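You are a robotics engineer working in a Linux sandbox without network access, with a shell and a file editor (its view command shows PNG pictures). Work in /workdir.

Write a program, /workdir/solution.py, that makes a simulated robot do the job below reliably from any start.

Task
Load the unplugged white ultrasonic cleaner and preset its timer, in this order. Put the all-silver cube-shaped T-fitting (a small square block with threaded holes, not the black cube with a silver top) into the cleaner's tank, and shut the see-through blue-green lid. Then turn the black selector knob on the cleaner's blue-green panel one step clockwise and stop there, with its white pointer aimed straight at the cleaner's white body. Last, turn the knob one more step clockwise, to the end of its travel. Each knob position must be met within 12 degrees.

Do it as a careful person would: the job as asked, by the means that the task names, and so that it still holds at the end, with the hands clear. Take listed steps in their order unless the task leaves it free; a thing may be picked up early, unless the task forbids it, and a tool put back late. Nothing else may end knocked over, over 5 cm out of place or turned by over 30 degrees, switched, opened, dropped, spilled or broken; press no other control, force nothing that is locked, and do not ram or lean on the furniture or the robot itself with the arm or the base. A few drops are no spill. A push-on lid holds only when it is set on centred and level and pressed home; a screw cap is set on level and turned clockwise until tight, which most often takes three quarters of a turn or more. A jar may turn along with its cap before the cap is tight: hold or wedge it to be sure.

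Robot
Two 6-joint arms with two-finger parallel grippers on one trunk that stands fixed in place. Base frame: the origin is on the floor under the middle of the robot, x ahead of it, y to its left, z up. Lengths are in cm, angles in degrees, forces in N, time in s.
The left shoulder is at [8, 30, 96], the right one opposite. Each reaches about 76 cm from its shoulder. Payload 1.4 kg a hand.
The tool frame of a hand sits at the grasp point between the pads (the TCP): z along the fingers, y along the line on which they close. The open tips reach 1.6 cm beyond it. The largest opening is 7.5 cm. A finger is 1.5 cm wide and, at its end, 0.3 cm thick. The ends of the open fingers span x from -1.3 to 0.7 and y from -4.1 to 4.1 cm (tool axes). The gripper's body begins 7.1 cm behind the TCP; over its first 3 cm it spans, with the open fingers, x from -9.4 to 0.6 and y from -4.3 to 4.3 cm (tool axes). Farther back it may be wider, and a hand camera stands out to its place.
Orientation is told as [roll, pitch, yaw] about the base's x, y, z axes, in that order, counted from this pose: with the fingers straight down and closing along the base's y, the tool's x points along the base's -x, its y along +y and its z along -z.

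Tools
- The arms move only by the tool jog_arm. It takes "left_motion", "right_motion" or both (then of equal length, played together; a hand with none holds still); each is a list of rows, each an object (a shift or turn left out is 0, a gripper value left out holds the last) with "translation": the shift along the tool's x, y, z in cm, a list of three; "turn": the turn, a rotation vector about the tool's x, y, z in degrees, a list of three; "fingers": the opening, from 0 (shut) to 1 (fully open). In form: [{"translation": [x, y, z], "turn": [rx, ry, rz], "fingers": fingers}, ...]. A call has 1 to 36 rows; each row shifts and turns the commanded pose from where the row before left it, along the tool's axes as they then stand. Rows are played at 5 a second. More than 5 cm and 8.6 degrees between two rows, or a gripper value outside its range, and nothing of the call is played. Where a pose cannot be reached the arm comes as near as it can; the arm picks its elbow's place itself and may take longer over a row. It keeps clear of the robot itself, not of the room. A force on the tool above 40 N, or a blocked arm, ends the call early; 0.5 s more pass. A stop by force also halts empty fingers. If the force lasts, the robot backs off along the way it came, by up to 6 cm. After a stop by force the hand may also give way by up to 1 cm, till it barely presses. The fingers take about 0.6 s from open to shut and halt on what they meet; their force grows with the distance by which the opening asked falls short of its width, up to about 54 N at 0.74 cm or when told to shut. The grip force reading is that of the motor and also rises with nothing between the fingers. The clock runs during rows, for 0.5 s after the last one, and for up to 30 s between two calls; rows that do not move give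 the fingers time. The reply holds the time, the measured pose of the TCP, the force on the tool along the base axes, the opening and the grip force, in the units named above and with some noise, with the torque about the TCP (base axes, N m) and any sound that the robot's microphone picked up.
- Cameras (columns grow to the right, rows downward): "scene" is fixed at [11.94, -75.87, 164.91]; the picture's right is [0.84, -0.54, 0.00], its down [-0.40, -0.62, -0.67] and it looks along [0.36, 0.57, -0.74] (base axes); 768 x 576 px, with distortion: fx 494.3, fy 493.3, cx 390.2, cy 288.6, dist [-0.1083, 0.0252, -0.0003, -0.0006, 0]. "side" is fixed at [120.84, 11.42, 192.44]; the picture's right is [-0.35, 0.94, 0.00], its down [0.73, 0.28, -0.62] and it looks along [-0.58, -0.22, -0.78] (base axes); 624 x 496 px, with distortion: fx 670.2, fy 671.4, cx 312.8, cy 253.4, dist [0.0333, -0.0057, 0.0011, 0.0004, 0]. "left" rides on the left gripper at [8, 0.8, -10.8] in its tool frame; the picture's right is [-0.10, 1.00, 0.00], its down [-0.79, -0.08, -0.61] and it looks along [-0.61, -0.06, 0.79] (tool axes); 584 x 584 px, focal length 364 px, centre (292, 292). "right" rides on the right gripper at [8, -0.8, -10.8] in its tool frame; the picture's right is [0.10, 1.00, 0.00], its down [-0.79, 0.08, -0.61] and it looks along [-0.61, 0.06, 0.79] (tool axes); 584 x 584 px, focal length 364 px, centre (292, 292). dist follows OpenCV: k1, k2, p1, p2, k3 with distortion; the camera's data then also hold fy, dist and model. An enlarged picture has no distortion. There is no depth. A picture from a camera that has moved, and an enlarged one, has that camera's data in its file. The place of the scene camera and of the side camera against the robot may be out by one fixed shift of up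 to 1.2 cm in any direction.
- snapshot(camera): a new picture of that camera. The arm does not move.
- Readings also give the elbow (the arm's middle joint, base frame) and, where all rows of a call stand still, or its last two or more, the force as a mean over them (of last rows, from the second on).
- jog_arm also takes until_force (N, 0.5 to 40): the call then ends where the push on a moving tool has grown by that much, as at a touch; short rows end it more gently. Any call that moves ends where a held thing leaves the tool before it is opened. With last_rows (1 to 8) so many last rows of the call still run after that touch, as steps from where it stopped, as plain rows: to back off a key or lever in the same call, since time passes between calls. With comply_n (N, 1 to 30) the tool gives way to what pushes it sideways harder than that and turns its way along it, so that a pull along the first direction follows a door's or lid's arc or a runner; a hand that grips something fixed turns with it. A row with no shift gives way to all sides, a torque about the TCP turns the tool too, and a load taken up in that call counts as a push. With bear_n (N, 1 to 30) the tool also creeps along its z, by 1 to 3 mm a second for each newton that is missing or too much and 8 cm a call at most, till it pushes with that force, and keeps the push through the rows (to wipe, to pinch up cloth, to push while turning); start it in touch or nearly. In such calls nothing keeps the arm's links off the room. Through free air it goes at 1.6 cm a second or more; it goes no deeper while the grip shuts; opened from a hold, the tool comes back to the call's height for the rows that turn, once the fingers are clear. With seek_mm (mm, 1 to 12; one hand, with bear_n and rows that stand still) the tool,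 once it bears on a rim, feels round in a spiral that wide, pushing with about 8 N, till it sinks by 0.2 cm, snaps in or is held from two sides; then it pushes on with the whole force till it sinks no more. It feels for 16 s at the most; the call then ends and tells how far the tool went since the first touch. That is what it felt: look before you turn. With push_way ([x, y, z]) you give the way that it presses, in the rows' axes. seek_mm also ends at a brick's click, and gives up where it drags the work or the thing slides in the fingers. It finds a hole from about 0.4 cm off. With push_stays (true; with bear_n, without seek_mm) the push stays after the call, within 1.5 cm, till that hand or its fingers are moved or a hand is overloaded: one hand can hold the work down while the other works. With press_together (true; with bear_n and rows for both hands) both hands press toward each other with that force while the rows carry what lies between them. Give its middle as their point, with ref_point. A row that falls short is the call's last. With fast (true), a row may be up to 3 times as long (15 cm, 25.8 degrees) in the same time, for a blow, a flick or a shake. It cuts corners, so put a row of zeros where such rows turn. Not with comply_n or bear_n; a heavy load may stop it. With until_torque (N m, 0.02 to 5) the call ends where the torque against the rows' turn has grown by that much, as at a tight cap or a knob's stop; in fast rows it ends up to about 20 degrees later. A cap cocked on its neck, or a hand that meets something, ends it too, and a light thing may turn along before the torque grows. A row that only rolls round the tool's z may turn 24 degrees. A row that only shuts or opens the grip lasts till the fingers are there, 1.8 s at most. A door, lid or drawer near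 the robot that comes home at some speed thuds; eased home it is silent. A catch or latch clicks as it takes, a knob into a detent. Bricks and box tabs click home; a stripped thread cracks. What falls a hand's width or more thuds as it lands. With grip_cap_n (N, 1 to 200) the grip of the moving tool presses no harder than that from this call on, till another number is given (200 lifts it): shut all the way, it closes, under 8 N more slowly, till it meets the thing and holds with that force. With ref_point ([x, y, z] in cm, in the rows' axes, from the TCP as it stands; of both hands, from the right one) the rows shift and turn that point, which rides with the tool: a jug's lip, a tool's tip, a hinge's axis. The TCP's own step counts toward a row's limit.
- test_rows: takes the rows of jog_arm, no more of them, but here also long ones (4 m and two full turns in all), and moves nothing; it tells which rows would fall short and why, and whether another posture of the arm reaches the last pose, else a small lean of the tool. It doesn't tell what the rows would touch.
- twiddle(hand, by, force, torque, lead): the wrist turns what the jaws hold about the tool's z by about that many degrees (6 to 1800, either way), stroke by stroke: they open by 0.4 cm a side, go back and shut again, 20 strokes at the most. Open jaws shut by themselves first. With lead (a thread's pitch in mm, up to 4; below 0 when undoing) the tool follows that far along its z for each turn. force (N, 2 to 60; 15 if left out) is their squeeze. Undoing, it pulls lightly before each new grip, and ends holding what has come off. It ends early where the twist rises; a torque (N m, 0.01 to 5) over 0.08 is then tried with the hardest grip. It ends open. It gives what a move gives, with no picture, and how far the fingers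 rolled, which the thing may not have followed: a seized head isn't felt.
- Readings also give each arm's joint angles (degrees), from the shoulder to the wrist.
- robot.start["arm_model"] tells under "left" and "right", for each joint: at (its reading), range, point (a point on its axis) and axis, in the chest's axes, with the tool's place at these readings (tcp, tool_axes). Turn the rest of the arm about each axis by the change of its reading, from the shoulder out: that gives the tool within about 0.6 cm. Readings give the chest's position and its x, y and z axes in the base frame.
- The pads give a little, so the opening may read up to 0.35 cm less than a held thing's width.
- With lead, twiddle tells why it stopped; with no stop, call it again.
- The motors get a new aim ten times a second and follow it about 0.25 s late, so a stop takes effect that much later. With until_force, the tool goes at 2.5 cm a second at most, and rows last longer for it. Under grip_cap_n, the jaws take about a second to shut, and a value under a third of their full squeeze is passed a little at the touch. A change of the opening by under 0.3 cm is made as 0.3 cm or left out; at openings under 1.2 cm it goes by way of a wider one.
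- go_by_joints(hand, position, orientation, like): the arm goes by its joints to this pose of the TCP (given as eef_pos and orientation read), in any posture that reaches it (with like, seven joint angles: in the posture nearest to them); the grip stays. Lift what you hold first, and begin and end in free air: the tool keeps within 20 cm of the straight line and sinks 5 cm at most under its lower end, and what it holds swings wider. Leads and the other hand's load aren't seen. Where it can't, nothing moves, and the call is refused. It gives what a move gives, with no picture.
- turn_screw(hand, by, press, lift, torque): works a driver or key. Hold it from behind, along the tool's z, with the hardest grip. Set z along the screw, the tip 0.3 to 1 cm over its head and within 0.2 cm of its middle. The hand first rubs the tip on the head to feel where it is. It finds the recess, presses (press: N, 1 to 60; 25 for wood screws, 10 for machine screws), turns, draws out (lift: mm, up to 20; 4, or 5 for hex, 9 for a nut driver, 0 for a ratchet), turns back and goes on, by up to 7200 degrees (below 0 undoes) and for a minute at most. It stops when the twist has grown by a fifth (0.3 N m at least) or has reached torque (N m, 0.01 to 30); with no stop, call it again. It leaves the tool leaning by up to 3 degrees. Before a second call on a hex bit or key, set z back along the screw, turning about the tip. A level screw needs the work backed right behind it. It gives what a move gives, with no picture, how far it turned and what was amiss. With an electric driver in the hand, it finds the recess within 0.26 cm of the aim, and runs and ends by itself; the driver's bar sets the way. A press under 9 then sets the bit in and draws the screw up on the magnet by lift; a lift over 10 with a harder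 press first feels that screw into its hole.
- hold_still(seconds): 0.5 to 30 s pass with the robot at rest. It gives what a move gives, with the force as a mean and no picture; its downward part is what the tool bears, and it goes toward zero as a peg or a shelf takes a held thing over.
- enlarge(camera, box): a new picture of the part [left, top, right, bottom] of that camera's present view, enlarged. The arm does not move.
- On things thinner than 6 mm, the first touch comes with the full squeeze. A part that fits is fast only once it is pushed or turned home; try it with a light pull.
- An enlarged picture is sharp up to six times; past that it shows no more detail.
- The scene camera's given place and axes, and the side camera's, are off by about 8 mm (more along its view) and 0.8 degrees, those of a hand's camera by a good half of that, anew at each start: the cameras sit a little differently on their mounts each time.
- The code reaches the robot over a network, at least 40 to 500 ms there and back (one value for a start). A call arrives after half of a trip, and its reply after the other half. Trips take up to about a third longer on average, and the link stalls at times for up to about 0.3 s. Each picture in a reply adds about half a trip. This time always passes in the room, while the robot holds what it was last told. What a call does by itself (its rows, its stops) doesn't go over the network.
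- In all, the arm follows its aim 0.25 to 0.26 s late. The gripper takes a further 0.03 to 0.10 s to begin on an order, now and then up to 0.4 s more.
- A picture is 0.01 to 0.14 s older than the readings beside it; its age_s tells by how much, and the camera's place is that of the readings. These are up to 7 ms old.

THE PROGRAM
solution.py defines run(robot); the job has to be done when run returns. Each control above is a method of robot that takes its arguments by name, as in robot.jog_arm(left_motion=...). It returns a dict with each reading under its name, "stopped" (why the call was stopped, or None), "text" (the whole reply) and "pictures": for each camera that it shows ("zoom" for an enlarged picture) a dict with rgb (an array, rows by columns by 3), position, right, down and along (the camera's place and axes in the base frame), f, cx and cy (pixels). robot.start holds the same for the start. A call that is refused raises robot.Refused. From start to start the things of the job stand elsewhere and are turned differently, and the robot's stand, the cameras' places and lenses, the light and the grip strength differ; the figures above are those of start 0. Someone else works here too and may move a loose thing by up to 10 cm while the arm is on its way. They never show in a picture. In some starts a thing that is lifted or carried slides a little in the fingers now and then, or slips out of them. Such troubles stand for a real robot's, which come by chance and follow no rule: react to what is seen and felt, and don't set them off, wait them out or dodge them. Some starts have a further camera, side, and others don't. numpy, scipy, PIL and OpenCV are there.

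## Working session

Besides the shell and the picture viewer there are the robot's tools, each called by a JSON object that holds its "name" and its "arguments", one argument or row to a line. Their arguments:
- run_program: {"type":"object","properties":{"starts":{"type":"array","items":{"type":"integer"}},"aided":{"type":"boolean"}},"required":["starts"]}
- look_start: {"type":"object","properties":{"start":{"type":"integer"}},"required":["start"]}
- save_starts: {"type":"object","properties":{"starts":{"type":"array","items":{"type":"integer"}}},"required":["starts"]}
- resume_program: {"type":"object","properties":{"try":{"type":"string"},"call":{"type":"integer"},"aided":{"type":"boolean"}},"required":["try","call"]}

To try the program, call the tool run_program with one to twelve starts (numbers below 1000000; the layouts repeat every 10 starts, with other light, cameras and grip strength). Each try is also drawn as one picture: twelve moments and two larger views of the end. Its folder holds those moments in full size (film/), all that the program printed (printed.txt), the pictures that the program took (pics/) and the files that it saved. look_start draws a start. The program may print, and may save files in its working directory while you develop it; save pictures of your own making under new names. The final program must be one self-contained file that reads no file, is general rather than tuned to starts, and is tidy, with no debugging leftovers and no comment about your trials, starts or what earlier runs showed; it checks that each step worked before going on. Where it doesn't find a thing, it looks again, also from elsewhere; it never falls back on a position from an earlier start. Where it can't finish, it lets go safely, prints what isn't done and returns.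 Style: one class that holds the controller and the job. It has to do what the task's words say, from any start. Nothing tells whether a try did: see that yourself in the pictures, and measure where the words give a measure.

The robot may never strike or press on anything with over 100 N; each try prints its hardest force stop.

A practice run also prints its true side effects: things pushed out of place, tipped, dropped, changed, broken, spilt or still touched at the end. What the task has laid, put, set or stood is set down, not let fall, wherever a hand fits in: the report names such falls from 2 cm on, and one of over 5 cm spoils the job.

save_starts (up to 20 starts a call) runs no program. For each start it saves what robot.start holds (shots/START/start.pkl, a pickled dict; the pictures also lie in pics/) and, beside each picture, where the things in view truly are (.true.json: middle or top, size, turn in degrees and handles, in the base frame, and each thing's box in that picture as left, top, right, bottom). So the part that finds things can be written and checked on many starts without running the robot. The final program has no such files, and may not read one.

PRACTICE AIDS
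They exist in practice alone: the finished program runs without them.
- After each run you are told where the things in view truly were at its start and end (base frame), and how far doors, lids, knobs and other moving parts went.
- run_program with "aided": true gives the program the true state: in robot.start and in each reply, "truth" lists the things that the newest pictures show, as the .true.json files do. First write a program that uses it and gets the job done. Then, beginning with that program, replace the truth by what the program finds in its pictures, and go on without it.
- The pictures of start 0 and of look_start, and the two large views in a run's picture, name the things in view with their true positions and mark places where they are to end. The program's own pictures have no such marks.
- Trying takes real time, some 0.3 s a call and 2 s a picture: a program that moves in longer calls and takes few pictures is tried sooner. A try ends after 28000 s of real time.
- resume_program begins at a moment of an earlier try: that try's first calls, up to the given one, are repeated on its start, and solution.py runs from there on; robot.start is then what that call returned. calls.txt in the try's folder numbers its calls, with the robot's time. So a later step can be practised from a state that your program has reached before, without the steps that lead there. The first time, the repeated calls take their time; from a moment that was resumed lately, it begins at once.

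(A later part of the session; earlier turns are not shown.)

```bash
cd /workdir; cat src/a_geometry.py src/b_vision.py
```

```text
"""Put the silver T-fitting into the ultrasonic cleaner, shut the lid and preset the timer.

Lengths are in cm and angles in degrees. A pose is a 4 x 4 matrix; the helpers also take
stacks of poses. The cleaner's shape is known, so every picture of it both locates it and
calibrates the camera and the arm that took the picture.
"""
from collections import namedtuple

import cv2
import numpy as np
from numpy.linalg import inv, norm
from scipy.optimize import least_squares
from scipy.spatial.transform import Rotation

HANDS = ("left", "right")
OTHER = {"left": "right", "right": "left"}


# ---------------------------------------------------------------- poses

def shift(x=0.0, y=0.0, z=0.0):
    offset = np.stack(np.broadcast_arrays(x, y, z), -1)
    pose = np.tile(np.eye(4), offset.shape[:-1] + (1, 1))
    pose[..., :3, 3] = offset
    return pose


def turn(axis, angle):
    i, j = {"x": (1, 2), "y": (2, 0), "z": (0, 1)}[axis]
    angle = np.radians(angle)
    pose = np.tile(np.eye(4), angle.shape + (1, 1))
    pose[..., i, i] = pose[..., j, j] = np.cos(angle)
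    pose[..., j, i], pose[..., i, j] = np.sin(angle), -np.sin(angle)
    return pose


def to_pose(vector):
    """The pose for a shift followed by a rotation vector."""
    pose = np.eye(4)
    pose[:3, :3] = Rotation.from_rotvec(vector[3:], degrees=True).as_matrix()
    pose[:3, 3] = vector[:3]
    return pose


def to_vector(pose):
    rotation = Rotation.from_matrix(pose[..., :3, :3]).as_rotvec(degrees=True)
    return np.concatenate([pose[..., :3, 3], rotation], -1)


def carry(pose, points):
    """Points [n, 3] of the pose's own frame, told in the outer frame."""
    return points @ np.swapaxes(pose[..., :3, :3], -1, -2) + pose[..., None, :3, 3]


def bearing(way):
    return np.degrees(np.arctan2(way[..., 1], way[..., 0]))


def grid(*axes):
    return np.stack(np.meshgrid(*axes, indexing="ij"), -1).reshape(-1, len(axes)).astype(float)


def span(first, last, step):
    return np.linspace(first, last, int(round(abs(last - first) / step)) + 1)


# ---------------------------------------------------------------- the arms

ARM_BASE = {"left": np.array([6.0, 30.0, 96.0]), "right": np.array([6.0, -30.0, 96.0])}
SIDE = {"left": 1, "right": -1}
SHOULDER_OFFSET = 2.0
LINKS = np.array([26.4, 25.23, 7.4])
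STRAIGHT_ELBOW = 13.77
WRIST_TO_TCP = np.array([4.4, 0.0, 16.65])
JOINT_LOW = np.array([-140, -88, STRAIGHT_ELBOW + 17, -88, -80, -118])
JOINT_HIGH = np.array([140, 118, 175, 88, 80, 118])
FINGERS_DOWN = np.diag([-1.0, 1.0, -1.0, 1.0])
FULL_GAP = 7.5
# Sections of a finger: the tool's z, the x of its slanted edge, its thickness.
FINGER = np.array([[-7.4, -9.0, 2.5], [-5.3, -7.4, 2.5], [-1.3, -3.3, 0.8], [1.6, -0.7, 0.3]])
FINGER_FRONT, FINGER_TIP = 0.6, 1.6
PAD = np.array([-0.3, 0.0, 0.8])  # the place between the fingers where small things are held


def arm_frames(base, joints):
    """The poses of the elbow, the forearm's end, the wrist and the tool."""
    swing, lift, bend, pitch, yaw, roll = np.moveaxis(joints, -1, 0)
    shoulder = shift(*base) @ turn("z", swing) @ shift(SHOULDER_OFFSET) @ turn("y", lift)
    elbow = shoulder @ shift(z=LINKS[0]) @ turn("y", bend - STRAIGHT_ELBOW)
    forearm = elbow @ shift(z=LINKS[1]) @ turn("y", pitch + STRAIGHT_ELBOW - 180)
    wrist = forearm @ shift(z=-LINKS[2])
    tool = wrist @ turn("x", yaw) @ turn("z", roll) @ FINGERS_DOWN @ shift(*WRIST_TO_TCP)
    return elbow, forearm, wrist, tool


def tool_pose(base, joints):
    return arm_frames(base, joints)[3]


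def solve_joints(base, pose):
    """The joint angles for a tool pose; out of reach, the elbow comes out straight."""
    wrist = pose[..., :3, 3] - pose[..., :3, :3] @ WRIST_TO_TCP - base
    swing = np.arctan2(wrist[..., 1], wrist[..., 0])
    rest = turn("z", -np.degrees(swing)) @ pose @ FINGERS_DOWN
    slope = np.arctan2(rest[..., 0, 2], rest[..., 2, 2]) + np.pi
    yaw = np.arcsin(np.clip(-rest[..., 1, 2], -1, 1))
    roll = np.arctan2(rest[..., 1, 0], rest[..., 1, 1])
    upper, lower, last = LINKS
    out = np.hypot(wrist[..., 0], wrist[..., 1]) - SHOULDER_OFFSET - last * np.sin(slope)
    up = wrist[..., 2] - last * np.cos(slope)
    bend = np.arccos(np.clip((out**2 + up**2 - upper**2 - lower**2) / (2 * upper * lower), -1, 1))
    lift = np.arctan2(out, up) - np.arctan2(lower * np.sin(bend), upper + lower * np.cos(bend))
    bend = bend + np.radians(STRAIGHT_ELBOW)
    return np.degrees(np.stack([swing, lift, bend, slope - lift - bend, yaw, roll], -1))


def joint_margin(joints):
    return np.minimum(joints - JOINT_LOW, JOINT_HIGH - joints).min(-1)


def attitudes(headings, pitches, rolls):
    """Tool orientations and their angles. Pitch leans the tool about its closing line."""
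    angles = grid(headings, pitches, rolls)
    heading, pitch, roll = angles.T
    return turn("z", heading) @ turn("x", roll) @ turn("y", -pitch) @ FINGERS_DOWN, angles


def lean_of(pose):
    """The pitch and the roll of a tool pose, as attitudes takes them."""
    _, roll, pitch = Rotation.from_matrix((pose @ FINGERS_DOWN)[:3, :3]).as_euler("ZXY", degrees=True)
    return -pitch, roll


def finger_points(gap):
    z, across, outer, side = grid(np.linspace(-7.4, 1.6, 10), [0, 0.5, 1], [0, 1], [-1, 1]).T
    edge, thickness = (np.interp(z, FINGER[:, 0], FINGER[:, i]) for i in (1, 2))
    x = FINGER_FRONT + across * (edge - FINGER_FRONT)
    return np.stack([x, side * (gap / 2 + outer * thickness), z], -1)


def pinches(turns, width):
    """Tool poses of these orientations with the pads over the origin and the tips just above it."""
    poses = turns @ shift(*-PAD)
    return shift(z=0.3 - carry(poses, finger_points(width)[-12:])[..., 2].min(-1)) @ poses


def arm_spheres(base, joints):
    """Centres and radii of spheres that cover forearm, wrist, gripper body and camera."""
    elbow, _, wrist, tool = arm_frames(base, joints)
    parts = [(tool, grid(span(-8, -0.8, 2.4), span(-3.3, 3.3, 2.2), [-7.7]), 1.6),
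             (tool, grid([-4.4], [0], span(-17, -10, 2.3)), 3.6),
             (tool, np.linspace([8.6, 0, -11.6], [-2, 0, -14], 8), 1.2),
             (tool, grid([8.6], [-0.8, 0.8], [-11.6]), 1.9),
             (wrist, grid([0, 4.5], [0], [0]), 4.0),
             (elbow, grid([0], [0], span(7, LINKS[1], 4.5)), 4.5)]
    centres = np.concatenate([carry(pose, points) for pose, points, _ in parts], -2)
    return centres, np.concatenate([np.full(len(points), r) for _, points, r in parts])


# ---------------------------------------------------------------- the cleaner and the fitting
# The cleaner's frame stands on the table under the tank's middle, with y toward the hinge.

TABLE_HEIGHT = 76.0
BODY_HALF, BODY_TOP = (9.2, 6.6), 10.65
TANK_HALF, TANK_FLOOR = (7.3, 4.75), 5.0
PANEL_HALF_WIDTH, PANEL_FRONT, PANEL_TOP = 7.96, -11.17, 5.03
KNOB, KNOB_RADIUS, KNOB_TOP = (-4.0, -9.05), 1.15, 6.7
BUTTON, BUTTON_RADIUS, BUTTON_TOP = (1.8, -9.2), 0.88, 5.3
HINGE = (0.0, 6.8, 11.1)
LID_HALF_WIDTH, LID_LENGTH, LID_OPEN = 8.57, 12.83, 105.0
HANDLE_HALF_WIDTH, HANDLE_REACH, HANDLE_HEIGHT, HANDLE_RADIUS = 2.4, 11.2, 2.85, 0.45
KNOB_STEPS = (0.0, 50.0)  # the pointer's angle, clockwise from straight at the body
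FITTING_WIDTH, FITTING_HEIGHT = 2.4, 2.0


def lid_frame(angle):
    """The lid's frame: at the hinge, with the lid along -y and its handle toward z."""
    return shift(*HINGE) @ turn("x", -np.asarray(angle))


def prism_distance(points, centre, half, corner, low, high):
    """The signed distance to an upright prism over a rounded rectangle."""
    x = abs(points[..., 0] - centre[0]) - half[0] + corner
    y = abs(points[..., 1] - centre[1]) - half[1] + corner
    flat = np.hypot(x.clip(0), y.clip(0)) + np.maximum(x, y).clip(None, 0) - corner
    tall = np.maximum(low - points[..., 2], points[..., 2] - high)
    return np.hypot(flat.clip(0), tall.clip(0)) + np.maximum(flat, tall).clip(None, 0)


def housing_distance(points):
    body = prism_distance(points, (0, 0), BODY_HALF, 2.1, 0, BODY_TOP)
    taper = 0.09 * (BODY_TOP - points[..., 2]).clip(0)
    return np.maximum(body, -prism_distance(points, (0, 0), TANK_HALF, 2.8, -9, 99) - taper)


def panel_distance(points):
    return prism_distance(points, (0, PANEL_FRONT + 2.7), (PANEL_HALF_WIDTH, 2.7), 0.5, 0, PANEL_TOP)


def knob_distance(points):
    return prism_distance(points, KNOB, [KNOB_RADIUS] * 2, KNOB_RADIUS, 0, KNOB_TOP)


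def button_distance(points):
    return prism_distance(points, BUTTON, [BUTTON_RADIUS] * 2, BUTTON_RADIUS, 0, BUTTON_TOP)


def lid_distance(points, angle):
    points = carry(inv(lid_frame(angle)), points)
    plate = prism_distance(points, (0, -LID_LENGTH / 2), (LID_HALF_WIDTH, LID_LENGTH / 2), 0, -0.2, 0.2)
    handle = prism_distance(points, (0, -HANDLE_REACH), (HANDLE_HALF_WIDTH + HANDLE_RADIUS, HANDLE_RADIUS),
                            HANDLE_RADIUS, 0, HANDLE_HEIGHT + HANDLE_RADIUS)
    return np.minimum(plate, handle)


# ---------------------------------------------------------------- pictures

# Colour weights under which a part is brighter than what lies around it.
WHITE, TEAL, YELLOW = (0.3, 0, 0.7), (-2, 1, 1), (0.8, 0, -0.8)
BLACK, STEEL = (0, -1, -0.5), (-0.2, -0.2, -0.2)


def stated_pose(picture):
    pose = np.eye(4)
    pose[:3] = np.transpose([picture[key] for key in ("right", "down", "along", "position")])
    return to_pose(to_vector(pose))


def project(picture, camera, points):
    """The pixels of points, for a camera pose told in the points' frame."""
    local = (points - camera[:3, 3]) @ camera[:3, :3]
    flat = local[..., :2] / local[..., 2:].clip(0.1)
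    k1, k2 = picture.get("dist", (0, 0))[:2]
    r2 = (flat**2).sum(-1, keepdims=True).clip(0, 2)
    focal = np.array([picture["f"], picture.get("fy", picture["f"])])
    return flat * (1 + k1 * r2 + k2 * r2**2) * focal + [picture["cx"], picture["cy"]]


def in_frame(picture, pixels, border=2):
    size = np.array(picture["rgb"].shape[1::-1])
    return ((pixels > border) & (pixels < size - border)).all(-1)


def blur(image, sigma):
    return cv2.GaussianBlur(image.astype(np.float32), (0, 0), sigma)


def sample(image, pixels):
    """The image's values at a two-dimensional array of pixels."""
    return cv2.remap(image, (pixels - 0.5).astype(np.float32), None, cv2.INTER_LINEAR,
                     borderMode=cv2.BORDER_REPLICATE)


def plan_view(picture, camera, frame, radius, step):
    """The square round a frame's origin as seen from above, indexed by x and y, and where it shows."""
    offsets = span(-radius, radius, step)
    pixels = project(picture, camera, carry(frame, grid(offsets, offsets, [0]))).reshape(len(offsets), -1, 2)
    scale = step * picture["f"] / norm(frame[:3, 3] - camera[:3, 3])
    return sample(blur(picture["rgb"], max(0.4 * scale, 0.3)), pixels), visible(picture, pixels)


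def peaks(values, radius, count):
    """The indices of the highest local maxima."""
    top = values >= cv2.dilate(values, np.ones((2 * radius + 1,) * 2))
    return np.argwhere(top)[np.argsort(-values[top])[:count]]


def edge_strength(image, pixels, normals, colours, width):
    """From -1 to 1: how clearly the colour steps at pixels [m, n, 2] along n normals."""
    step = sample(image, pixels - width * normals) - sample(image, pixels + width * normals)
    step = norm(step, axis=-1) if colours is None else (step * colours).sum(-1)
    return step / (abs(step) + 20)


def unit_normals(directions):
    return directions[:, ::-1] * [1, -1] / norm(directions, axis=1, keepdims=True).clip(1e-9)


def visible(picture, pixels):
    seen = in_frame(picture, pixels)
    return seen & (sample(picture["mask"], pixels) == 0) if "mask" in picture else seen


def align(picture, camera, outline, reaches, spread):
    """Move the camera till a model's outline lies on the picture's edges.

    Gives the camera's pose, the covariance of that pose and the share of the outline that fits.
    """
    image, step = blur(picture["rgb"], 0.7), np.zeros(6)
    offsets = np.linspace(-1, 1, 41)
    for reach in reaches:
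        points, normals, colours = outline(to_pose(step) @ camera)
        pixels = project(picture, to_pose(step) @ camera, points)
        strength = edge_strength(image, pixels + reach * offsets[:, None, None] * normals,
                                 normals, colours, max(0.7, reach / 10))
        strength *= 1 - 0.3 * offsets[:, None]**2
        offset = offsets[strength.argmax(0)]
        edges = pixels + reach * offset[:, None] * normals
        seen = visible(picture, edges[None])[0]
        weights = (strength.max(0) - 0.1).clip(0) * seen * (abs(offset) < 1)

        def misfit(step):
            gaps = ((project(picture, to_pose(step) @ camera, points) - edges) * normals).sum(1)
            return np.concatenate([weights * gaps, 0.1 * step / spread])

        fit = least_squares(misfit, step, loss="cauchy", f_scale=0.1 * reach, max_nfev=10)
        step = fit.x
    fitting = abs(fit.fun[:-6]) < weights
    covariance = inv(fit.jac.T @ fit.jac + np.diag(0.1 / spread**2))
    return to_pose(step) @ camera, covariance, fitting.sum() / max(seen.sum(), len(seen) / 4)


# ---------------------------------------------------------------- seeing the fingers

def finger_edges(hand, gap):
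    """Points on the open gripper's outline as its own camera sees it, and their directions."""
    finger = [((0.55, 0.3, 1.58), (0.62, 0.78, -1.27), 12), ((0.62, 0.95, -1.58), (0.6, 2.52, -5.32), 20),
              ((0.35, 0, 1.52), (-0.62, 0, 1.52), 6), ((-0.87, -0.02, 1.32), (-4.91, 0.23, -3.08), 20)]
    rack = [((0.62, -1.3, -6.09), (0.62, -3, -6.09), 14), ((0.62, -3.5, -6.34), (0.62, -3.5, -7.25), 6)]
    lines = [(np.linspace(*edge) + [0, gap / 2, 0]) * [1, side, 1]
             for side, edges in ((SIDE[hand], finger + rack), (-SIDE[hand], finger)) for edge in edges]
    lines.append(np.linspace((-0.81, -0.3 * SIDE[hand], -6.62), (-0.81, -2.4 * SIDE[hand], -6.62), 14))
    return np.vstack(lines), np.vstack([np.gradient(line, axis=0) for line in lines])


def fit_mount(picture, mount, hand, gap):
    """The hand camera's true pose in the tool frame, and the share of the outline that fits."""
    points, directions = finger_edges(hand, gap)
    normals = unit_normals(project(picture, mount, points + directions) - project(picture, mount, points))
    offsets = grid(span(-1.5, 1.5, 0.1), span(-1.1, 1.1, 0.1), span(-1.5, 1.5, 0.1))
    pixels = project(picture, mount, points - offsets[:, None])
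    best = edge_strength(blur(picture["rgb"], 1.5), pixels, normals, None, 2).sum(1).argmax()
    mount, _, share = align(picture, shift(*offsets[best]) @ mount, lambda _: (points, normals, None),
                            (5, 3, 2), np.repeat([0.3, 0.1], 3))
    return mount, share


def gripper_mask(picture, mount, gap, holding):
    """Where a hand camera sees its own gripper and what that holds."""
    fingers = finger_points(gap)
    parts = [fingers[fingers[:, 1] > 0], fingers[fingers[:, 1] < 0], grid([0.6, -9], [-5, 5], [-6.1, -12])]
    if holding:
        parts.append(grid([-1.9, 1.3], [-1.3, 1.3], [-0.8, 2.4]))
    mask = np.zeros(picture["rgb"].shape[:2], np.uint8)
    for part in parts:
        cv2.fillConvexPoly(mask, cv2.convexHull(project(picture, mount, part).astype(np.int32)), 255)
    return cv2.dilate(mask, np.ones((7, 7)))


def arm_mask(picture, camera, arms):
    """Where a fixed camera sees the arms, each given by its base and joint angles."""
    mask = np.zeros(picture["rgb"].shape[:2], np.uint8)
    for base, joints in arms:
        elbow, _, _, tool = arm_frames(base, joints)
        balls = [*zip(*arm_spheres(base, joints)),
                 *((centre, 5.0) for centre in np.linspace(base, elbow[:3, 3], 8)),
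                 *((centre, 1.0) for centre in carry(tool, finger_points(FULL_GAP / 2)))]
        for centre, radius in balls:
            size = (radius + 0.7) * picture["f"] / norm(centre - camera[:3, 3])
            cv2.circle(mask, project(picture, camera, centre).astype(int).tolist(), int(size), 255, -1)
    return mask


# ---------------------------------------------------------------- seeing the cleaner

def rings(centre, half, heights, power=2.0, count=48):
    """Points on a superellipse at each of the heights."""
    angle, z = grid(np.arange(count) * 2 * np.pi / count, heights).T
    unit = np.stack([np.cos(angle), np.sin(angle)], -1)
    return np.column_stack([centre + half * unit / norm(unit, power, axis=1, keepdims=True), z])


def rounded(corners, radius):
    """Points of balls round the corners."""
    ways = grid(*[[-1, 0, 1]] * 3)
    return (corners[:, None] + radius * ways / norm(ways, axis=1, keepdims=True).clip(1)).reshape(-1, 3)


def housing_parts():
    """The convex parts of the cleaner without its lid, each with its colour."""
    body = np.vstack([rings((0, 0), BODY_HALF, (0.8, 10.3), 8.4), rings((0, 0), (8.97, 6.38), [BODY_TOP], 8.4)])
    panel = rounded(grid([0.54 - PANEL_HALF_WIDTH, PANEL_HALF_WIDTH - 0.54], [PANEL_FRONT + 0.54, -6],
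                         [1.0, PANEL_TOP - 0.52]), 0.54)
    hinges = [rings(HINGE[1:], 0.42, (x - 1.2, x + 1.2), count=12)[:, [2, 0, 1]] for x in (-5, 5)]
    return [(body, WHITE), (panel, TEAL), (hinges[0], TEAL), (hinges[1], TEAL),
            (rings((0, 0), (7.73, 5.18), [10.5], 4.85), STEEL),
            (rings(KNOB, KNOB_RADIUS, (PANEL_TOP, KNOB_TOP)), BLACK),
            (rings(BUTTON, BUTTON_RADIUS, (5.1, BUTTON_TOP)), YELLOW)]


def lid_parts(angle):
    plate = grid([-LID_HALF_WIDTH, LID_HALF_WIDTH], [-0.3, -LID_LENGTH], [-0.17, 0.17])
    bar = rounded(grid([-2.2, 2.2], [-HANDLE_REACH], [HANDLE_HEIGHT]), HANDLE_RADIUS)
    return [(carry(lid_frame(angle), part), TEAL) for part in (plate, bar)]


def hidden_by_cleaner(points, eye):
    ways = (eye - points) / norm(eye - points, axis=1, keepdims=True)
    x, y, z = (points + span(0.15, 14, 0.25)[:, None, None] * ways).T
    body = ((x / (BODY_HALF[0] - 0.15))**8 + (y / (BODY_HALF[1] - 0.15))**8 < 1) & (z < BODY_TOP - 0.25)
    panel = (abs(x) < PANEL_HALF_WIDTH - 0.2) & (y > PANEL_FRONT + 0.2) & (y < 0) & (z < PANEL_TOP - 0.2)
    knob = (np.hypot(x - KNOB[0], y - KNOB[1]) < KNOB_RADIUS - 0.1) & (z < KNOB_TOP - 0.1)
    return (body | panel | knob).any(1)


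def cleaner_outline(picture, camera, parts, spacing=0.3):
    """The unhidden points on the parts' silhouettes, with their outward normals and colours."""
    found = []
    for corners, colour in parts:
        pixels = project(picture, camera, corners)
        hull = cv2.convexHull(pixels.astype(np.float32), returnPoints=False).ravel()
        hull = np.append(hull, hull[0])
        run = np.append(0, np.cumsum(norm(np.diff(corners[hull], axis=0), axis=1)))
        at = np.arange(spacing / 2, run[-1], spacing)
        points = np.stack([np.interp(at, run, values) for values in corners[hull].T], -1)
        normals = unit_normals(np.diff(pixels[hull], axis=0))[np.searchsorted(run, at) - 1]
        found.append((points, normals, np.tile(colour, (len(at), 1))))
    points, normals, colours = map(np.vstack, zip(*found))
    keep = ~hidden_by_cleaner(points, camera[:3, 3])
    return points[keep], normals[keep], colours[keep]


def fit_cleaner(picture, camera, parts, slack=4.0):
    """Fit the camera's pose in the cleaner's frame, from a guess that aims up to slack beside it."""
    points, normals, colours = cleaner_outline(picture, camera, parts, 0.6)
    scale = picture["f"] / norm(camera[:3, 3] - [0, 0, BODY_TOP / 2])
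    offsets = grid(*[span(-slack, slack, 0.2) * scale] * 2)
    pixels = project(picture, camera, points) + offsets[:, None]
    strength = edge_strength(blur(picture["rgb"], 2.5), pixels, normals, colours, 4) * visible(picture, pixels)
    right, down = np.degrees(offsets[strength.sum(1).argmax()] / picture["f"])
    return align(picture, camera @ to_pose([0, 0, 0, down, -right, 0]),
                 lambda pose: cleaner_outline(picture, pose, parts), (14, 10, 7, 5, 3, 2),
                 np.repeat([0.5, 1.5], 3))


def search_cleaner(picture, camera, table):
    """The likeliest places (x, y, heading) of the cleaner in a whole picture."""
    xs, ys = span(15, 100, 1), span(-60, 60, 1)
    tops = grid(xs, ys, [table + BODY_TOP - 2]).reshape(len(xs), len(ys), 3)
    pixels = project(picture, camera, tops)
    red, _, blue = np.moveaxis(sample(blur(picture["rgb"], 1), pixels), -1, 0)
    white = (2.5 * np.minimum(red, blue) - 1.5 * np.maximum(red, blue)).clip(0, 110) * visible(picture, pixels)
    parts, found = housing_parts(), []
    offsets = grid(span(-6, 6, 0.75), span(-6, 6, 0.75), [0])
    for i, j in peaks(blur(white, 4) - 0.5 * blur(white, 10), 5, 6):
        scale = picture["f"] / norm(tops[i, j] - camera[:3, 3])
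        image = blur(picture["rgb"], 0.45 * scale)
        for heading in range(-180, 180, 12):
            frame = shift(xs[i], ys[j], table) @ turn("z", heading)
            local = inv(frame) @ camera
            points, normals, colours = cleaner_outline(picture, local, parts, 1.0)
            pixels = project(picture, local, points + offsets[:, None])
            score = (edge_strength(image, pixels, normals, colours, 0.7 * scale) * visible(picture, pixels)).mean(1)
            found.append((score.max(), (*carry(frame, offsets)[score.argmax(), :2], heading)))
    return [place for _, place in sorted(found, reverse=True)[:5]]


def read_lid(picture, camera):
    """The lid's angle, and how strongly its edges show there."""
    image, angles, scores = blur(picture["rgb"], 1.2), span(0, LID_OPEN, 1), []
    for angle in angles:
        points, normals, colours = cleaner_outline(picture, camera, lid_parts(angle))
        pixels = project(picture, camera, points)[None]
        scores.append((edge_strength(image, pixels, normals, colours, 2) * visible(picture, pixels)).mean())
    return angles[np.argmax(scores)], max(scores)


def read_pointer(picture, camera):
    """The angle of the knob's pointer, clockwise from straight at the body, or None."""
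    step = 0.025
    view, seen = plan_view(picture, camera, shift(*KNOB, KNOB_TOP), 1.8, step)
    white = np.log(blur(view, 0.8).min(-1) + 10)
    stripe = cv2.morphologyEx(white, cv2.MORPH_TOPHAT, cv2.getStructuringElement(cv2.MORPH_ELLIPSE, (15, 15)))
    places = np.moveaxis(np.indices(white.shape), 0, -1) * step - 1.8
    inner = np.where(seen & (norm(places, axis=-1) < 0.7), stripe, 0)
    labels = cv2.connectedComponents((stripe > 0.6 * inner.max()).astype(np.uint8))[1]
    points = places[labels == labels.flat[inner.argmax()]]
    if inner.max() < 0.2 or len(points) < 40:
        return None
    variances, axes = np.linalg.eigh(np.cov(points.T))
    width, length = np.sqrt(12 * variances)
    way = axes[:, 1] * np.sign(axes[:, 1] @ points.mean(0))
    if width > 0.35 or not 0.5 < length < 1.1 or norm(points.mean(0) - 0.72 * way) > 0.45:
        return None
    return bearing(way[::-1])
```

```bash
cd /workdir; cat src/c_fitting.py src/d_control.py
```

```text
# ---------------------------------------------------------------- seeing the fitting
# Its sides mirror the table, but the face on top shows as a bright rounded rectangle, while the
# tops of the other fittings are round. A face is told by its half sizes, the darkness of its
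# threaded hole and its height over the table.

UPRIGHT = [((1.06, 1.06), 0.6, FITTING_HEIGHT)]
TUMBLED = UPRIGHT + [((1.06, 1.06), 0, FITTING_HEIGHT),
                     ((1.05, 0.9), 0.7, FITTING_WIDTH), ((1.05, 0.9), 0, FITTING_WIDTH)]
ROUND_TOPS = [(0.82, 0), (0.92, 0), (0.9, 1), (1.1, 1)]
HOLE_RADIUS, PATTERN_RADIUS = 0.56, 1.8
Sighting = namedtuple("Sighting", "score pose face")


def face_pattern(half, hole, step, heading=0.0, power=2.0):
    offsets = span(-PATTERN_RADIUS, PATTERN_RADIUS, step)
    points = carry(turn("z", -heading), grid(offsets, offsets, [0]))[:, :2].reshape(len(offsets), -1, 2)
    face = (0.5 + (1 - norm(points / half, power, axis=-1)) / 0.25).clip(0, 1)
    return (face - hole * (0.5 + (HOLE_RADIUS - norm(points, axis=-1)) / 0.3).clip(0, 1)).astype(np.float32)


def sight_fitting(picture, camera, centre, radius, faces, step=0.1, count=1):
    """The places within a radius of a point on the table that look most like the fitting."""
    found, rim = [], round(PATTERN_RADIUS / step)
    for face in faces:
        half, hole, height = face
        view, seen = plan_view(picture, camera, shift(*centre) @ shift(z=height - 0.1), radius + PATTERN_RADIUS, step)
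        silver = (view.min(-1) / 255)**1.2
        headings = np.arange(0, 90 if half[0] == half[1] else 180, 50 * step)
        square, circular = (
            np.array([cv2.matchTemplate(silver, pattern, cv2.TM_CCOEFF_NORMED) for pattern in patterns])
            for patterns in ([face_pattern(half, hole, step, heading, 3.5) for heading in headings],
                             [face_pattern(*top, step) for top in ROUND_TOPS]))
        scores = square.max(0) - 3 * (cv2.dilate(circular.max(0), np.ones((3, 3))) - square.max(0)).clip(0)
        contrast = np.sqrt((blur(silver**2, 1 / step) - blur(silver, 1 / step)**2).clip(0))
        seen = cv2.erode(seen.astype(np.uint8), np.ones((rim, rim)))
        scores *= (seen * (contrast / 0.05).clip(0, 1))[rim:-rim, rim:-rim]
        for i, j in peaks(scores, rim // 2, count):
            place = centre + [i * step - radius, j * step - radius, 0]
            found.append(Sighting(scores[i, j], shift(*place) @ turn("z", headings[square[:, i, j].argmax()]), face))
    found.sort(key=lambda sighting: -sighting.score)
    places = np.array([sighting.pose[:2, 3] for sighting in found])
    return [found[i] for i, place in enumerate(places) if (norm(places[:i] - place, axis=1) > 1.2).all()][:count]


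def bare_table(view, colour):
    """Where a plan view is smooth and of the table's colour, be it shaded or deeper."""
    def hue(logs):
        return logs - logs.mean(-1, keepdims=True)

    logs, table = np.log(blur(view, 0.7) + 12), np.log(colour + 12)
    smooth = cv2.morphologyEx(logs, cv2.MORPH_GRADIENT, np.ones((3, 3))).max(-1) < 0.3
    alike = np.min([norm(hue(logs) - depth * hue(table), axis=-1) for depth in (1, 1.4)], 0) < 0.2
    return smooth & alike & (logs.mean(-1) < table.mean() + 0.6)


def tank_contrast(picture, camera):
    """How strongly anything of the fitting's size stands out on the tank's smooth floor."""
    step = 0.08
    view, seen = plan_view(picture, camera, shift(z=TANK_FLOOR + FITTING_HEIGHT / 2), 8, step)
    slopes = np.gradient(np.log(blur(view, 0.7).min(-1) + 12))
    xx, xy, yy = (blur(slopes[i] * slopes[j], 0.6 / step) for i, j in ((0, 0), (0, 1), (1, 1)))
    across = np.sqrt(((xx + yy - np.hypot(xx - yy, 2 * xy)) / 2).clip(0))  # straight edges do not count
    places = np.moveaxis(np.indices(seen.shape), 0, -1) * step - 8
    floor = norm(places / np.subtract(TANK_HALF, 1.7), 4, axis=-1) < 1
    return (across * floor * cv2.erode(seen.astype(np.uint8), np.ones((31, 31)))).max()

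# ---------------------------------------------------------------- the controller and the job

# The estimated state: each arm's joint offsets and its fingertips' error in the resting posture,
# the fixed cameras' errors, and the cleaner's x, y, z and heading.
SLOT = {"left": slice(0, 6), "left tips": slice(6, 9), "right": slice(9, 15), "right tips": slice(15, 18),
        "scene": slice(18, 24), "side": slice(24, 30), "cleaner": slice(30, 34)}
ARM_ERROR = [0.35, 0.4, 0.4, 3.0, 2.0, 2.5, 0.4, 0.3, 0.3]
CAMERA_ERROR = [0.9, 0.9, 1.3, 0.6, 0.6, 0.6]
CLUTTER_HEIGHT = 2.6
FAR_AWAY = 500.0
LID_GAPS, LID_BITE = (2.4, 4.4), 1.5
KNOB_GAP, PICK_GAP, RELEASE_GAP = 3.4, 3.7, 3.2
BEST_LEAN = (27, 0)  # the tool's pitch and roll that suit both the table and the tank
RAISE, DRAW_IN = np.array([0, -1, 0, 0, 0, 0]), np.array([0, -0.7, 1, -0.3, 0, 0])
RESTING = np.array([0, 26.6, 93, 60, 0, 0])
LOOKOUT = np.array([0, -10, 85, 75, 0, 0])
PARKED = {hand: np.array([15.0 * SIDE[hand], -35, 125, 30, 0, 0]) for hand in HANDS}

Plan = namedtuple("Plan", "score hand poses")


def best_of(plans, goal):
    plan = max(plans, key=lambda plan: plan.score)
    if plan.score == -np.inf:
        raise RuntimeError(f"{goal} is out of reach")
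    return plan


class CleanerJob:
    """Raises RuntimeError from within a step when that step has to be begun anew."""

    def __init__(self, robot):
        self.robot = robot
        self.reading = robot.start
        self.fixed_cameras = [name for name in ("scene", "side") if name in robot.start["pictures"]]
        self.state = np.zeros(34)
        self.state[SLOT["cleaner"]] = [FAR_AWAY, 0, TABLE_HEIGHT, 0]
        self.covariance = np.diag(np.square(ARM_ERROR * 2 + CAMERA_ERROR * 2 + [5, 5, 0.5, 15]))
        self.aim = {hand: self.read_joints(hand) for hand in HANDS}
        self.lead = {hand: np.zeros(6) for hand in HANDS}
        self.mount = {}
        self.lid = LID_OPEN
        self.surveyed = set()
        self.first_views = {}
        self.table_colour = None
        self.free_spots = None
        self.faces = UPRIGHT
        self.fitting = None
        self.pick = None
        self.holder = None
        self.refuge = None

    # ------------------------------------------------------------ the estimate

    def read_joints(self, hand):
        swing, lift, _, bend, pitch, yaw, roll = self.reading[f"{hand}_joint angles"]
        return np.array([-SIDE[hand] * swing, lift, bend, pitch, SIDE[hand] * (yaw - 90), SIDE[hand] * roll])

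    def joints(self, hand):
        return self.read_joints(hand) + self.state[SLOT[hand]]

    def base(self, hand, state=None):
        state = self.state if state is None else state
        read, true = tool_pose(ARM_BASE[hand], np.array([RESTING, RESTING + state[SLOT[hand]]]))[:, :3, 3]
        return ARM_BASE[hand] + read - true + state[SLOT[f"{hand} tips"]]

    def solve(self, hand, poses):
        return solve_joints(self.base(hand), poses)

    def tool(self, hand):
        return tool_pose(self.base(hand), self.joints(hand))

    def gap(self, hand):
        return self.reading[f"{hand}_finger_gap"]

    def cleaner(self, state=None):
        x, y, z, heading = (self.state if state is None else state)[SLOT["cleaner"]]
        return shift(x, y, z) @ turn("z", heading)

    def table(self):
        return self.state[SLOT["cleaner"]][2]

    def camera(self, picture, state=None):
        """The true pose of the camera that took a picture."""
        name = picture["camera"]
        error = (self.state if state is None else state)[SLOT[name]]
        if name in HANDS:
            return tool_pose(self.base(name, state), picture["joints"] + error) @ self.mount[name]
        return stated_pose(picture) @ to_pose(error)

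    def loosen(self, name, spread):
        """Trust a part of the state less."""
        self.covariance[SLOT[name], SLOT[name]] += np.diag(np.square(spread))

    def learn(self, misfit, noise):
        """A Kalman update by a measurement; one that is too unlikely is turned down."""
        state = self.state
        for _ in range(3):
            error = misfit(state)
            slope = np.transpose([misfit(state + nudge) - error for nudge in 1e-3 * np.eye(len(state))]) / 1e-3
            error += slope @ (self.state - state)
            weight = inv(slope @ self.covariance @ slope.T + noise)
            gain = self.covariance @ slope.T @ weight
            state = self.state - gain @ error
        self.note("learn", error, error @ weight @ error)  # DEV
        if error @ weight @ error > 40:
            return False
        self.state, self.covariance = state, self.covariance - gain @ slope @ self.covariance
        return True

    # ------------------------------------------------------------ moving

    def jog(self, hand, rows, aim, **options):
        """Play rows that end at these joint readings, and see that the arm got there."""
        for first in range(0, len(rows), 36):
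            self.reading = self.robot.jog_arm(**{f"{hand}_motion": rows[first:first + 36]}, **options)
            self.aim[hand] = self.read_joints(hand)
            if self.reading["stopped"]:
                raise RuntimeError(f"the {hand} arm was stopped ({self.reading['stopped']})")
        if abs(aim - self.read_joints(hand)).max() > 7:
            raise RuntimeError(f"the {hand} arm did not get where it was sent")
        self.aim[hand] = aim

    def set_gap(self, hand, gap, **options):
        self.jog(hand, [{"fingers": min(gap / FULL_GAP, 1.0)}] * 2, self.aim[hand], **options)

    def follow(self, hand, waypoints, speed=15.0):
        """Go through waypoints of joint angles, at most at that speed in cm/s, easing in and out."""
        corners = np.vstack([self.aim[hand], waypoints - self.state[SLOT[hand]] + self.lead[hand]])
        dense = np.linspace(corners[:-1], corners[1:], 12, axis=1).reshape(-1, 6)
        poses = tool_pose(self.base(hand), dense)
        steps = to_vector(inv(poses[:-1]) @ poses[1:])
        rows = np.maximum(norm(steps[:, :3], axis=1) / speed * 5, norm(steps[:, 3:], axis=1) / min(speed, 8))
        clock = np.append(0, np.cumsum(rows + 1e-6))
        pace = np.ones(int(clock[-1]) + 2)
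        pace[[0, -1]] = 0.5
        ticks = clock[-1] * np.append(0, np.cumsum(pace)) / pace.sum()
        poses = tool_pose(self.base(hand), np.transpose([np.interp(ticks, clock, angles) for angles in dense.T]))
        self.loosen(hand, (0.01 * np.ptp(dense, axis=0)).clip(0.02, 0.12))
        steps = to_vector(inv(poses[:-1]) @ poses[1:]).tolist()
        self.jog(hand, [{"translation": step[:3], "turn": step[3:]} for step in steps], corners[-1])
        self.note("  lag", hand, self.aim[hand] - self.read_joints(hand), "step", corners[-1] - corners[-2], "q", self.aim[hand])  # DEV

    def intended(self, hand):
        """The pose that the tool was last sent to."""
        return tool_pose(self.base(hand), self.aim[hand] + self.state[SLOT[hand]] - self.lead[hand])

    def slide(self, hand, goal, speed=6.0):
        """Move the tool straight to a pose nearby."""
        way = to_vector(inv(goal) @ self.intended(hand))
        poses = np.array([goal @ to_pose(share * way) for share in span(0.75, 0, 0.25)])
        self.follow(hand, self.solve(hand, poses), speed)

    def settle(self, hand, goal, within=0.25):
        """Come to a pose in ever shorter moves, each making up for what the soft joints left undone."""
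        way = to_vector(inv(goal) @ self.intended(hand))
        for share in (0.55, 0.2, 0, 0, 0):
            pose = goal @ to_pose(share * way)
            self.slide(hand, pose)
            error = norm((self.tool(hand) - goal)[:3, 3])
            self.note("settle", share, to_vector(inv(self.tool(hand)) @ pose), self.lead[hand])  # DEV
            if error < within:
                return
            self.lead[hand] = (self.lead[hand] + 0.7 * (self.solve(hand, pose) - self.joints(hand))).clip(-3, 3)
        if error > 0.9:
            raise RuntimeError(f"the {hand} hand is held up short of its goal")

    def reachable(self, hand, joints):
        return np.minimum(joint_margin(joints), joint_margin(joints - self.state[SLOT[hand]])) > 3

    def clearance(self, hand, joints, gap, lid):
        """The least distance of the arm from what it must not touch, for each set of joint angles."""
        def distance(points):
            rigid = np.minimum(housing_distance(points), button_distance(points))
            return rigid if lid is None else np.minimum(rigid, lid_distance(points, lid))

        local = inv(self.cleaner())
        fingers = carry(local @ tool_pose(self.base(hand), joints), finger_points(gap))
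        centres, radii = arm_spheres(self.base(hand), joints)
        centres = carry(local, centres)
        low = np.minimum(np.minimum(panel_distance(centres), knob_distance(centres)),
                         centres[..., 2] - CLUTTER_HEIGHT)
        return np.minimum(distance(fingers).min(-1), (np.minimum(distance(centres), low) - radii).min(-1))

    def shortfall(self, hand, corners):
        """How much room a route lacks; near its ends it may be as tight as those are."""
        path = np.vstack([np.linspace(corners[:-1], corners[1:], 16, False, axis=1).reshape(-1, 6), corners[-1]])
        tools = inv(self.cleaner()) @ tool_pose(self.base(hand), path)
        tips = carry(tools, finger_points(self.gap(hand))[-24:])
        low = np.minimum(knob_distance(tips), np.minimum(panel_distance(tips), tips[..., 2] - CLUTTER_HEIGHT + 1))
        room = np.minimum(self.clearance(hand, path, self.gap(hand), self.lid), low.min(-1))
        needs = [room[end] + 0.15 * norm((tools - tools[end])[:, :3, 3], axis=1) for end in (0, -1)]
        return (np.minimum(*needs).clip(None, 3.0) - room).max()

    def travel(self, hand, goal):
        """Go through free air to the joint angles, raising the arm or drawing it in as the way asks for."""
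        start, routes = self.joints(hand), []
        detours = grid(span(0, 42, 7), span(0, 42, 7), [0, 15], [0, 30])
        for first, last, over, inward in detours[np.argsort(detours @ [1.1, 1, 0.8, 0.5])]:
            leave, arrive = start + first * RAISE, goal + last * RAISE
            corners = np.array([start, leave, (leave + arrive) / 2 + over * RAISE + inward * DRAW_IN, arrive, goal])
            routes.append((self.shortfall(hand, corners), corners[1:]))
            if routes[-1][0] < 0.3:
                break
        lack, corners = min(routes, key=lambda route: route[0])
        self.note("travel", hand, lack, len(routes), first, last, over, inward)  # DEV
        if lack > 1.5:
            raise RuntimeError(f"the {hand} arm finds no free way")
        self.lead[hand] = np.zeros(6)
        self.follow(hand, corners)

    def is_parked(self, hand):
        return abs(self.joints(hand) - PARKED[hand]).max() < 10

    def working_hand(self):
        return min(HANDS, key=self.is_parked)

    def park(self, *hands):
        for hand in hands:
            if not self.is_parked(hand):
                self.travel(hand, PARKED[hand])

    def choose(self, hand, poses, cost, gap, lid, enough, least=0.0, allowance=0.0):
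        """The best of many sequences of poses [n, m, 4, 4]: its score, clearance and index."""
        joints = self.solve(hand, poses)
        able = np.flatnonzero(self.reachable(hand, joints).all(1) & (abs(np.diff(joints, axis=1)) < 50).all((1, 2)))
        best = (-np.inf, -np.inf, 0)
        for batch in np.array_split(able[np.argsort(cost[able])], len(able) // 150 + 1):
            if len(batch) == 0 or enough - cost[batch[0]] <= best[0]:
                break
            room = (self.clearance(hand, joints[batch], gap, lid) + allowance).min(1)
            room[room < least] = -np.inf
            best = max(best, *zip(np.minimum(room, enough) - cost[batch], room, batch))
        return best

    # ------------------------------------------------------------ looking

    def photo(self, name, target=None, radius=None):
        """A new picture, enlarged to that radius round a point if one is given."""
        def tagged(picture):
            picture = dict(picture, camera=name)
            if name in HANDS:
                picture["joints"] = self.read_joints(name)
                picture["mask"] = gripper_mask(picture, self.mount[name], self.gap(name), self.holder == name)
            else:
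                arms = [(self.base(hand), self.joints(hand)) for hand in HANDS]
                picture["mask"] = arm_mask(picture, self.camera(picture), arms)
            return picture

        if target is None:
            return tagged(self.robot.snapshot(camera=name)["pictures"][name])
        whole = tagged(self.robot.start["pictures"][name])
        camera, size = self.camera(whole), np.array(whole["rgb"].shape[1::-1])
        half = np.clip(radius * whole["f"] / norm(target - camera[:3, 3]), size[1] / 12, size[1] / 2)
        middle = project(whole, camera, target).clip(half, size - half)
        box = np.concatenate([middle - half, middle + half]).astype(int).tolist()
        return tagged(self.robot.enlarge(camera=name, box=box)["pictures"]["zoom"])

    def calibrate_mount(self, hand):
        """Find where the hand's camera truly sits, from the fingers in its pictures."""
        tool = shift(*self.reading[f"{hand}_eef_pos"])
        for axis, angle in zip("zyx", self.reading[f"{hand}_orientation"][::-1]):
            tool = tool @ turn(axis, angle)
        picture = self.robot.snapshot(camera=hand)["pictures"][hand]
        mount, share = fit_mount(picture, inv(tool @ FINGERS_DOWN) @ stated_pose(picture), hand, self.gap(hand))
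        self.note("mount", hand, to_vector(mount), share)  # DEV
        return share, mount

    def aim_camera(self, hand, target, distance, twist=0.0, steep=False):
        """Bring the hand's camera to look at a point: from straight above, or with the wrist so twisted."""
        ahead = bearing(target - ARM_BASE[hand])
        turns, angles = attitudes(ahead + span(-105, 105, 15), span(-30, 60, 10), span(-45, 45, 15))
        rise, distances = grid([0.3, 0.45] if steep else [0.33], distance + span(0, 12, 4)).T
        seen = carry(self.mount[hand], distances[:, None] * np.column_stack([0 * rise, -rise, np.sqrt(1 - rise**2)]))
        poses = shift(*target) @ turns[:, None] @ shift(*-seen.T)
        slant = np.degrees(np.arccos((((poses @ self.mount[hand])[..., 2, 3] - target[2]) / distances).clip(-1, 1)))
        cost = np.add.outer(abs(angles - [ahead + twist, 5, 0]) @ [0.01, 0.02, 0.02], 0.05 * distances)
        poses, cost = poses.reshape(-1, 1, 4, 4), (cost + 0.003 * steep * slant**2).ravel()
        cost += (self.table() + KNOB_TOP + 2 - poses[:, 0, 2, 3]).clip(0)
        _, room, index = self.choose(hand, poses, cost, self.gap(hand), self.lid, 4, least=2.5)
        self.note("aim", hand, room, slant.flat[index], angles[index // len(seen)] - [ahead, 0, 0], distances[index % len(seen)])  # DEV
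        if room < 0:
            raise RuntimeError(f"the {hand} hand finds no place to look from")
        self.travel(hand, self.solve(hand, poses[index, 0]))

    def measure_cleaner(self, picture):
        """Fit the cleaner in a picture and learn from it; tells whether that went well."""
        for parts in (housing_parts() + lid_parts(self.lid), housing_parts()):
            camera, covariance, share = fit_cleaner(picture, inv(self.cleaner()) @ self.camera(picture), parts)
            self.keep("cleaner", picture, camera=camera, lid=self.lid, share=share)  # DEV
            if share > 0.45:
                noise = 4 * covariance + np.diag(np.repeat([0.06, 0.2], 3)**2)
                noise[:3, :3] += np.outer(camera[:3, 3], camera[:3, 3]) * 0.005**2
                return self.learn(
                    lambda state: to_vector(inv(self.cleaner(state)) @ self.camera(picture, state) @ inv(camera)), noise)
        return False

    def spot_cleaner(self, name):
        """Search one camera's whole view for the cleaner."""
        picture = self.photo(name)
        camera = self.camera(picture)
        fits = [fit_cleaner(picture, inv(shift(x, y, self.table()) @ turn("z", heading)) @ camera, housing_parts(), 1)
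                for x, y, heading in search_cleaner(picture, camera, self.table())]
        local, _, share = max(fits, key=lambda fit: fit[2])
        self.note("spot", name, [round(fit[2], 2) for fit in fits])  # DEV
        if share < 0.65:
            return False
        frame = camera @ inv(local)
        self.state[SLOT["cleaner"]][[0, 1, 3]] = *frame[:2, 3], bearing(frame[:, 0])
        self.loosen("cleaner", [5, 5, 0, 15])
        return self.measure_cleaner(self.photo(name, self.on_cleaner(), 17))

    def on_cleaner(self, x=0.0, y=-1.0, z=9.0):
        """A point of the cleaner in the base frame, by default its middle."""
        return (self.cleaner() @ [x, y, z, 1])[:3]

    def find_cleaner(self):
        """Search with the fixed cameras, then also with each hand's, swung to both sides."""
        self.park(*HANDS)
        if any(self.spot_cleaner(name) for name in self.fixed_cameras):
            return
        for hand in HANDS:
            for swing in (-35, 25):
                self.travel(hand, LOOKOUT + [swing * SIDE[hand], 0, 0, 0, 0, 0])
                if any(self.spot_cleaner(name) for name in [*self.fixed_cameras, hand]):
                    return
            self.park(hand)
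        raise RuntimeError("the cleaner was not found")

    def check_cleaner(self, *hands):
        """Make sure that the cleaner still stands where it stood, by these hands' cameras or a fixed one."""
        self.loosen("cleaner", [0.1, 0.1, 0, 0.4])
        if not (any(self.measure_cleaner(self.photo(hand)) for hand in hands)
                or any(self.measure_cleaner(self.photo(name, self.on_cleaner(), 17)) for name in self.fixed_cameras)):
            raise RuntimeError("the cleaner is not seen where it stood")

    def take_up(self, hand):
        """Let this arm alone work from now on. The first time, calibrate it by views of the cleaner."""
        self.park(OTHER[hand])
        if hand not in self.surveyed:
            for twist in (-45, 45, 0):
                self.aim_camera(hand, self.on_cleaner(), 30, twist)
                if self.measure_cleaner(self.photo(hand)):
                    self.surveyed.add(hand)
        if hand not in self.surveyed:
            raise RuntimeError(f"the {hand} hand's camera does not see the cleaner")
```

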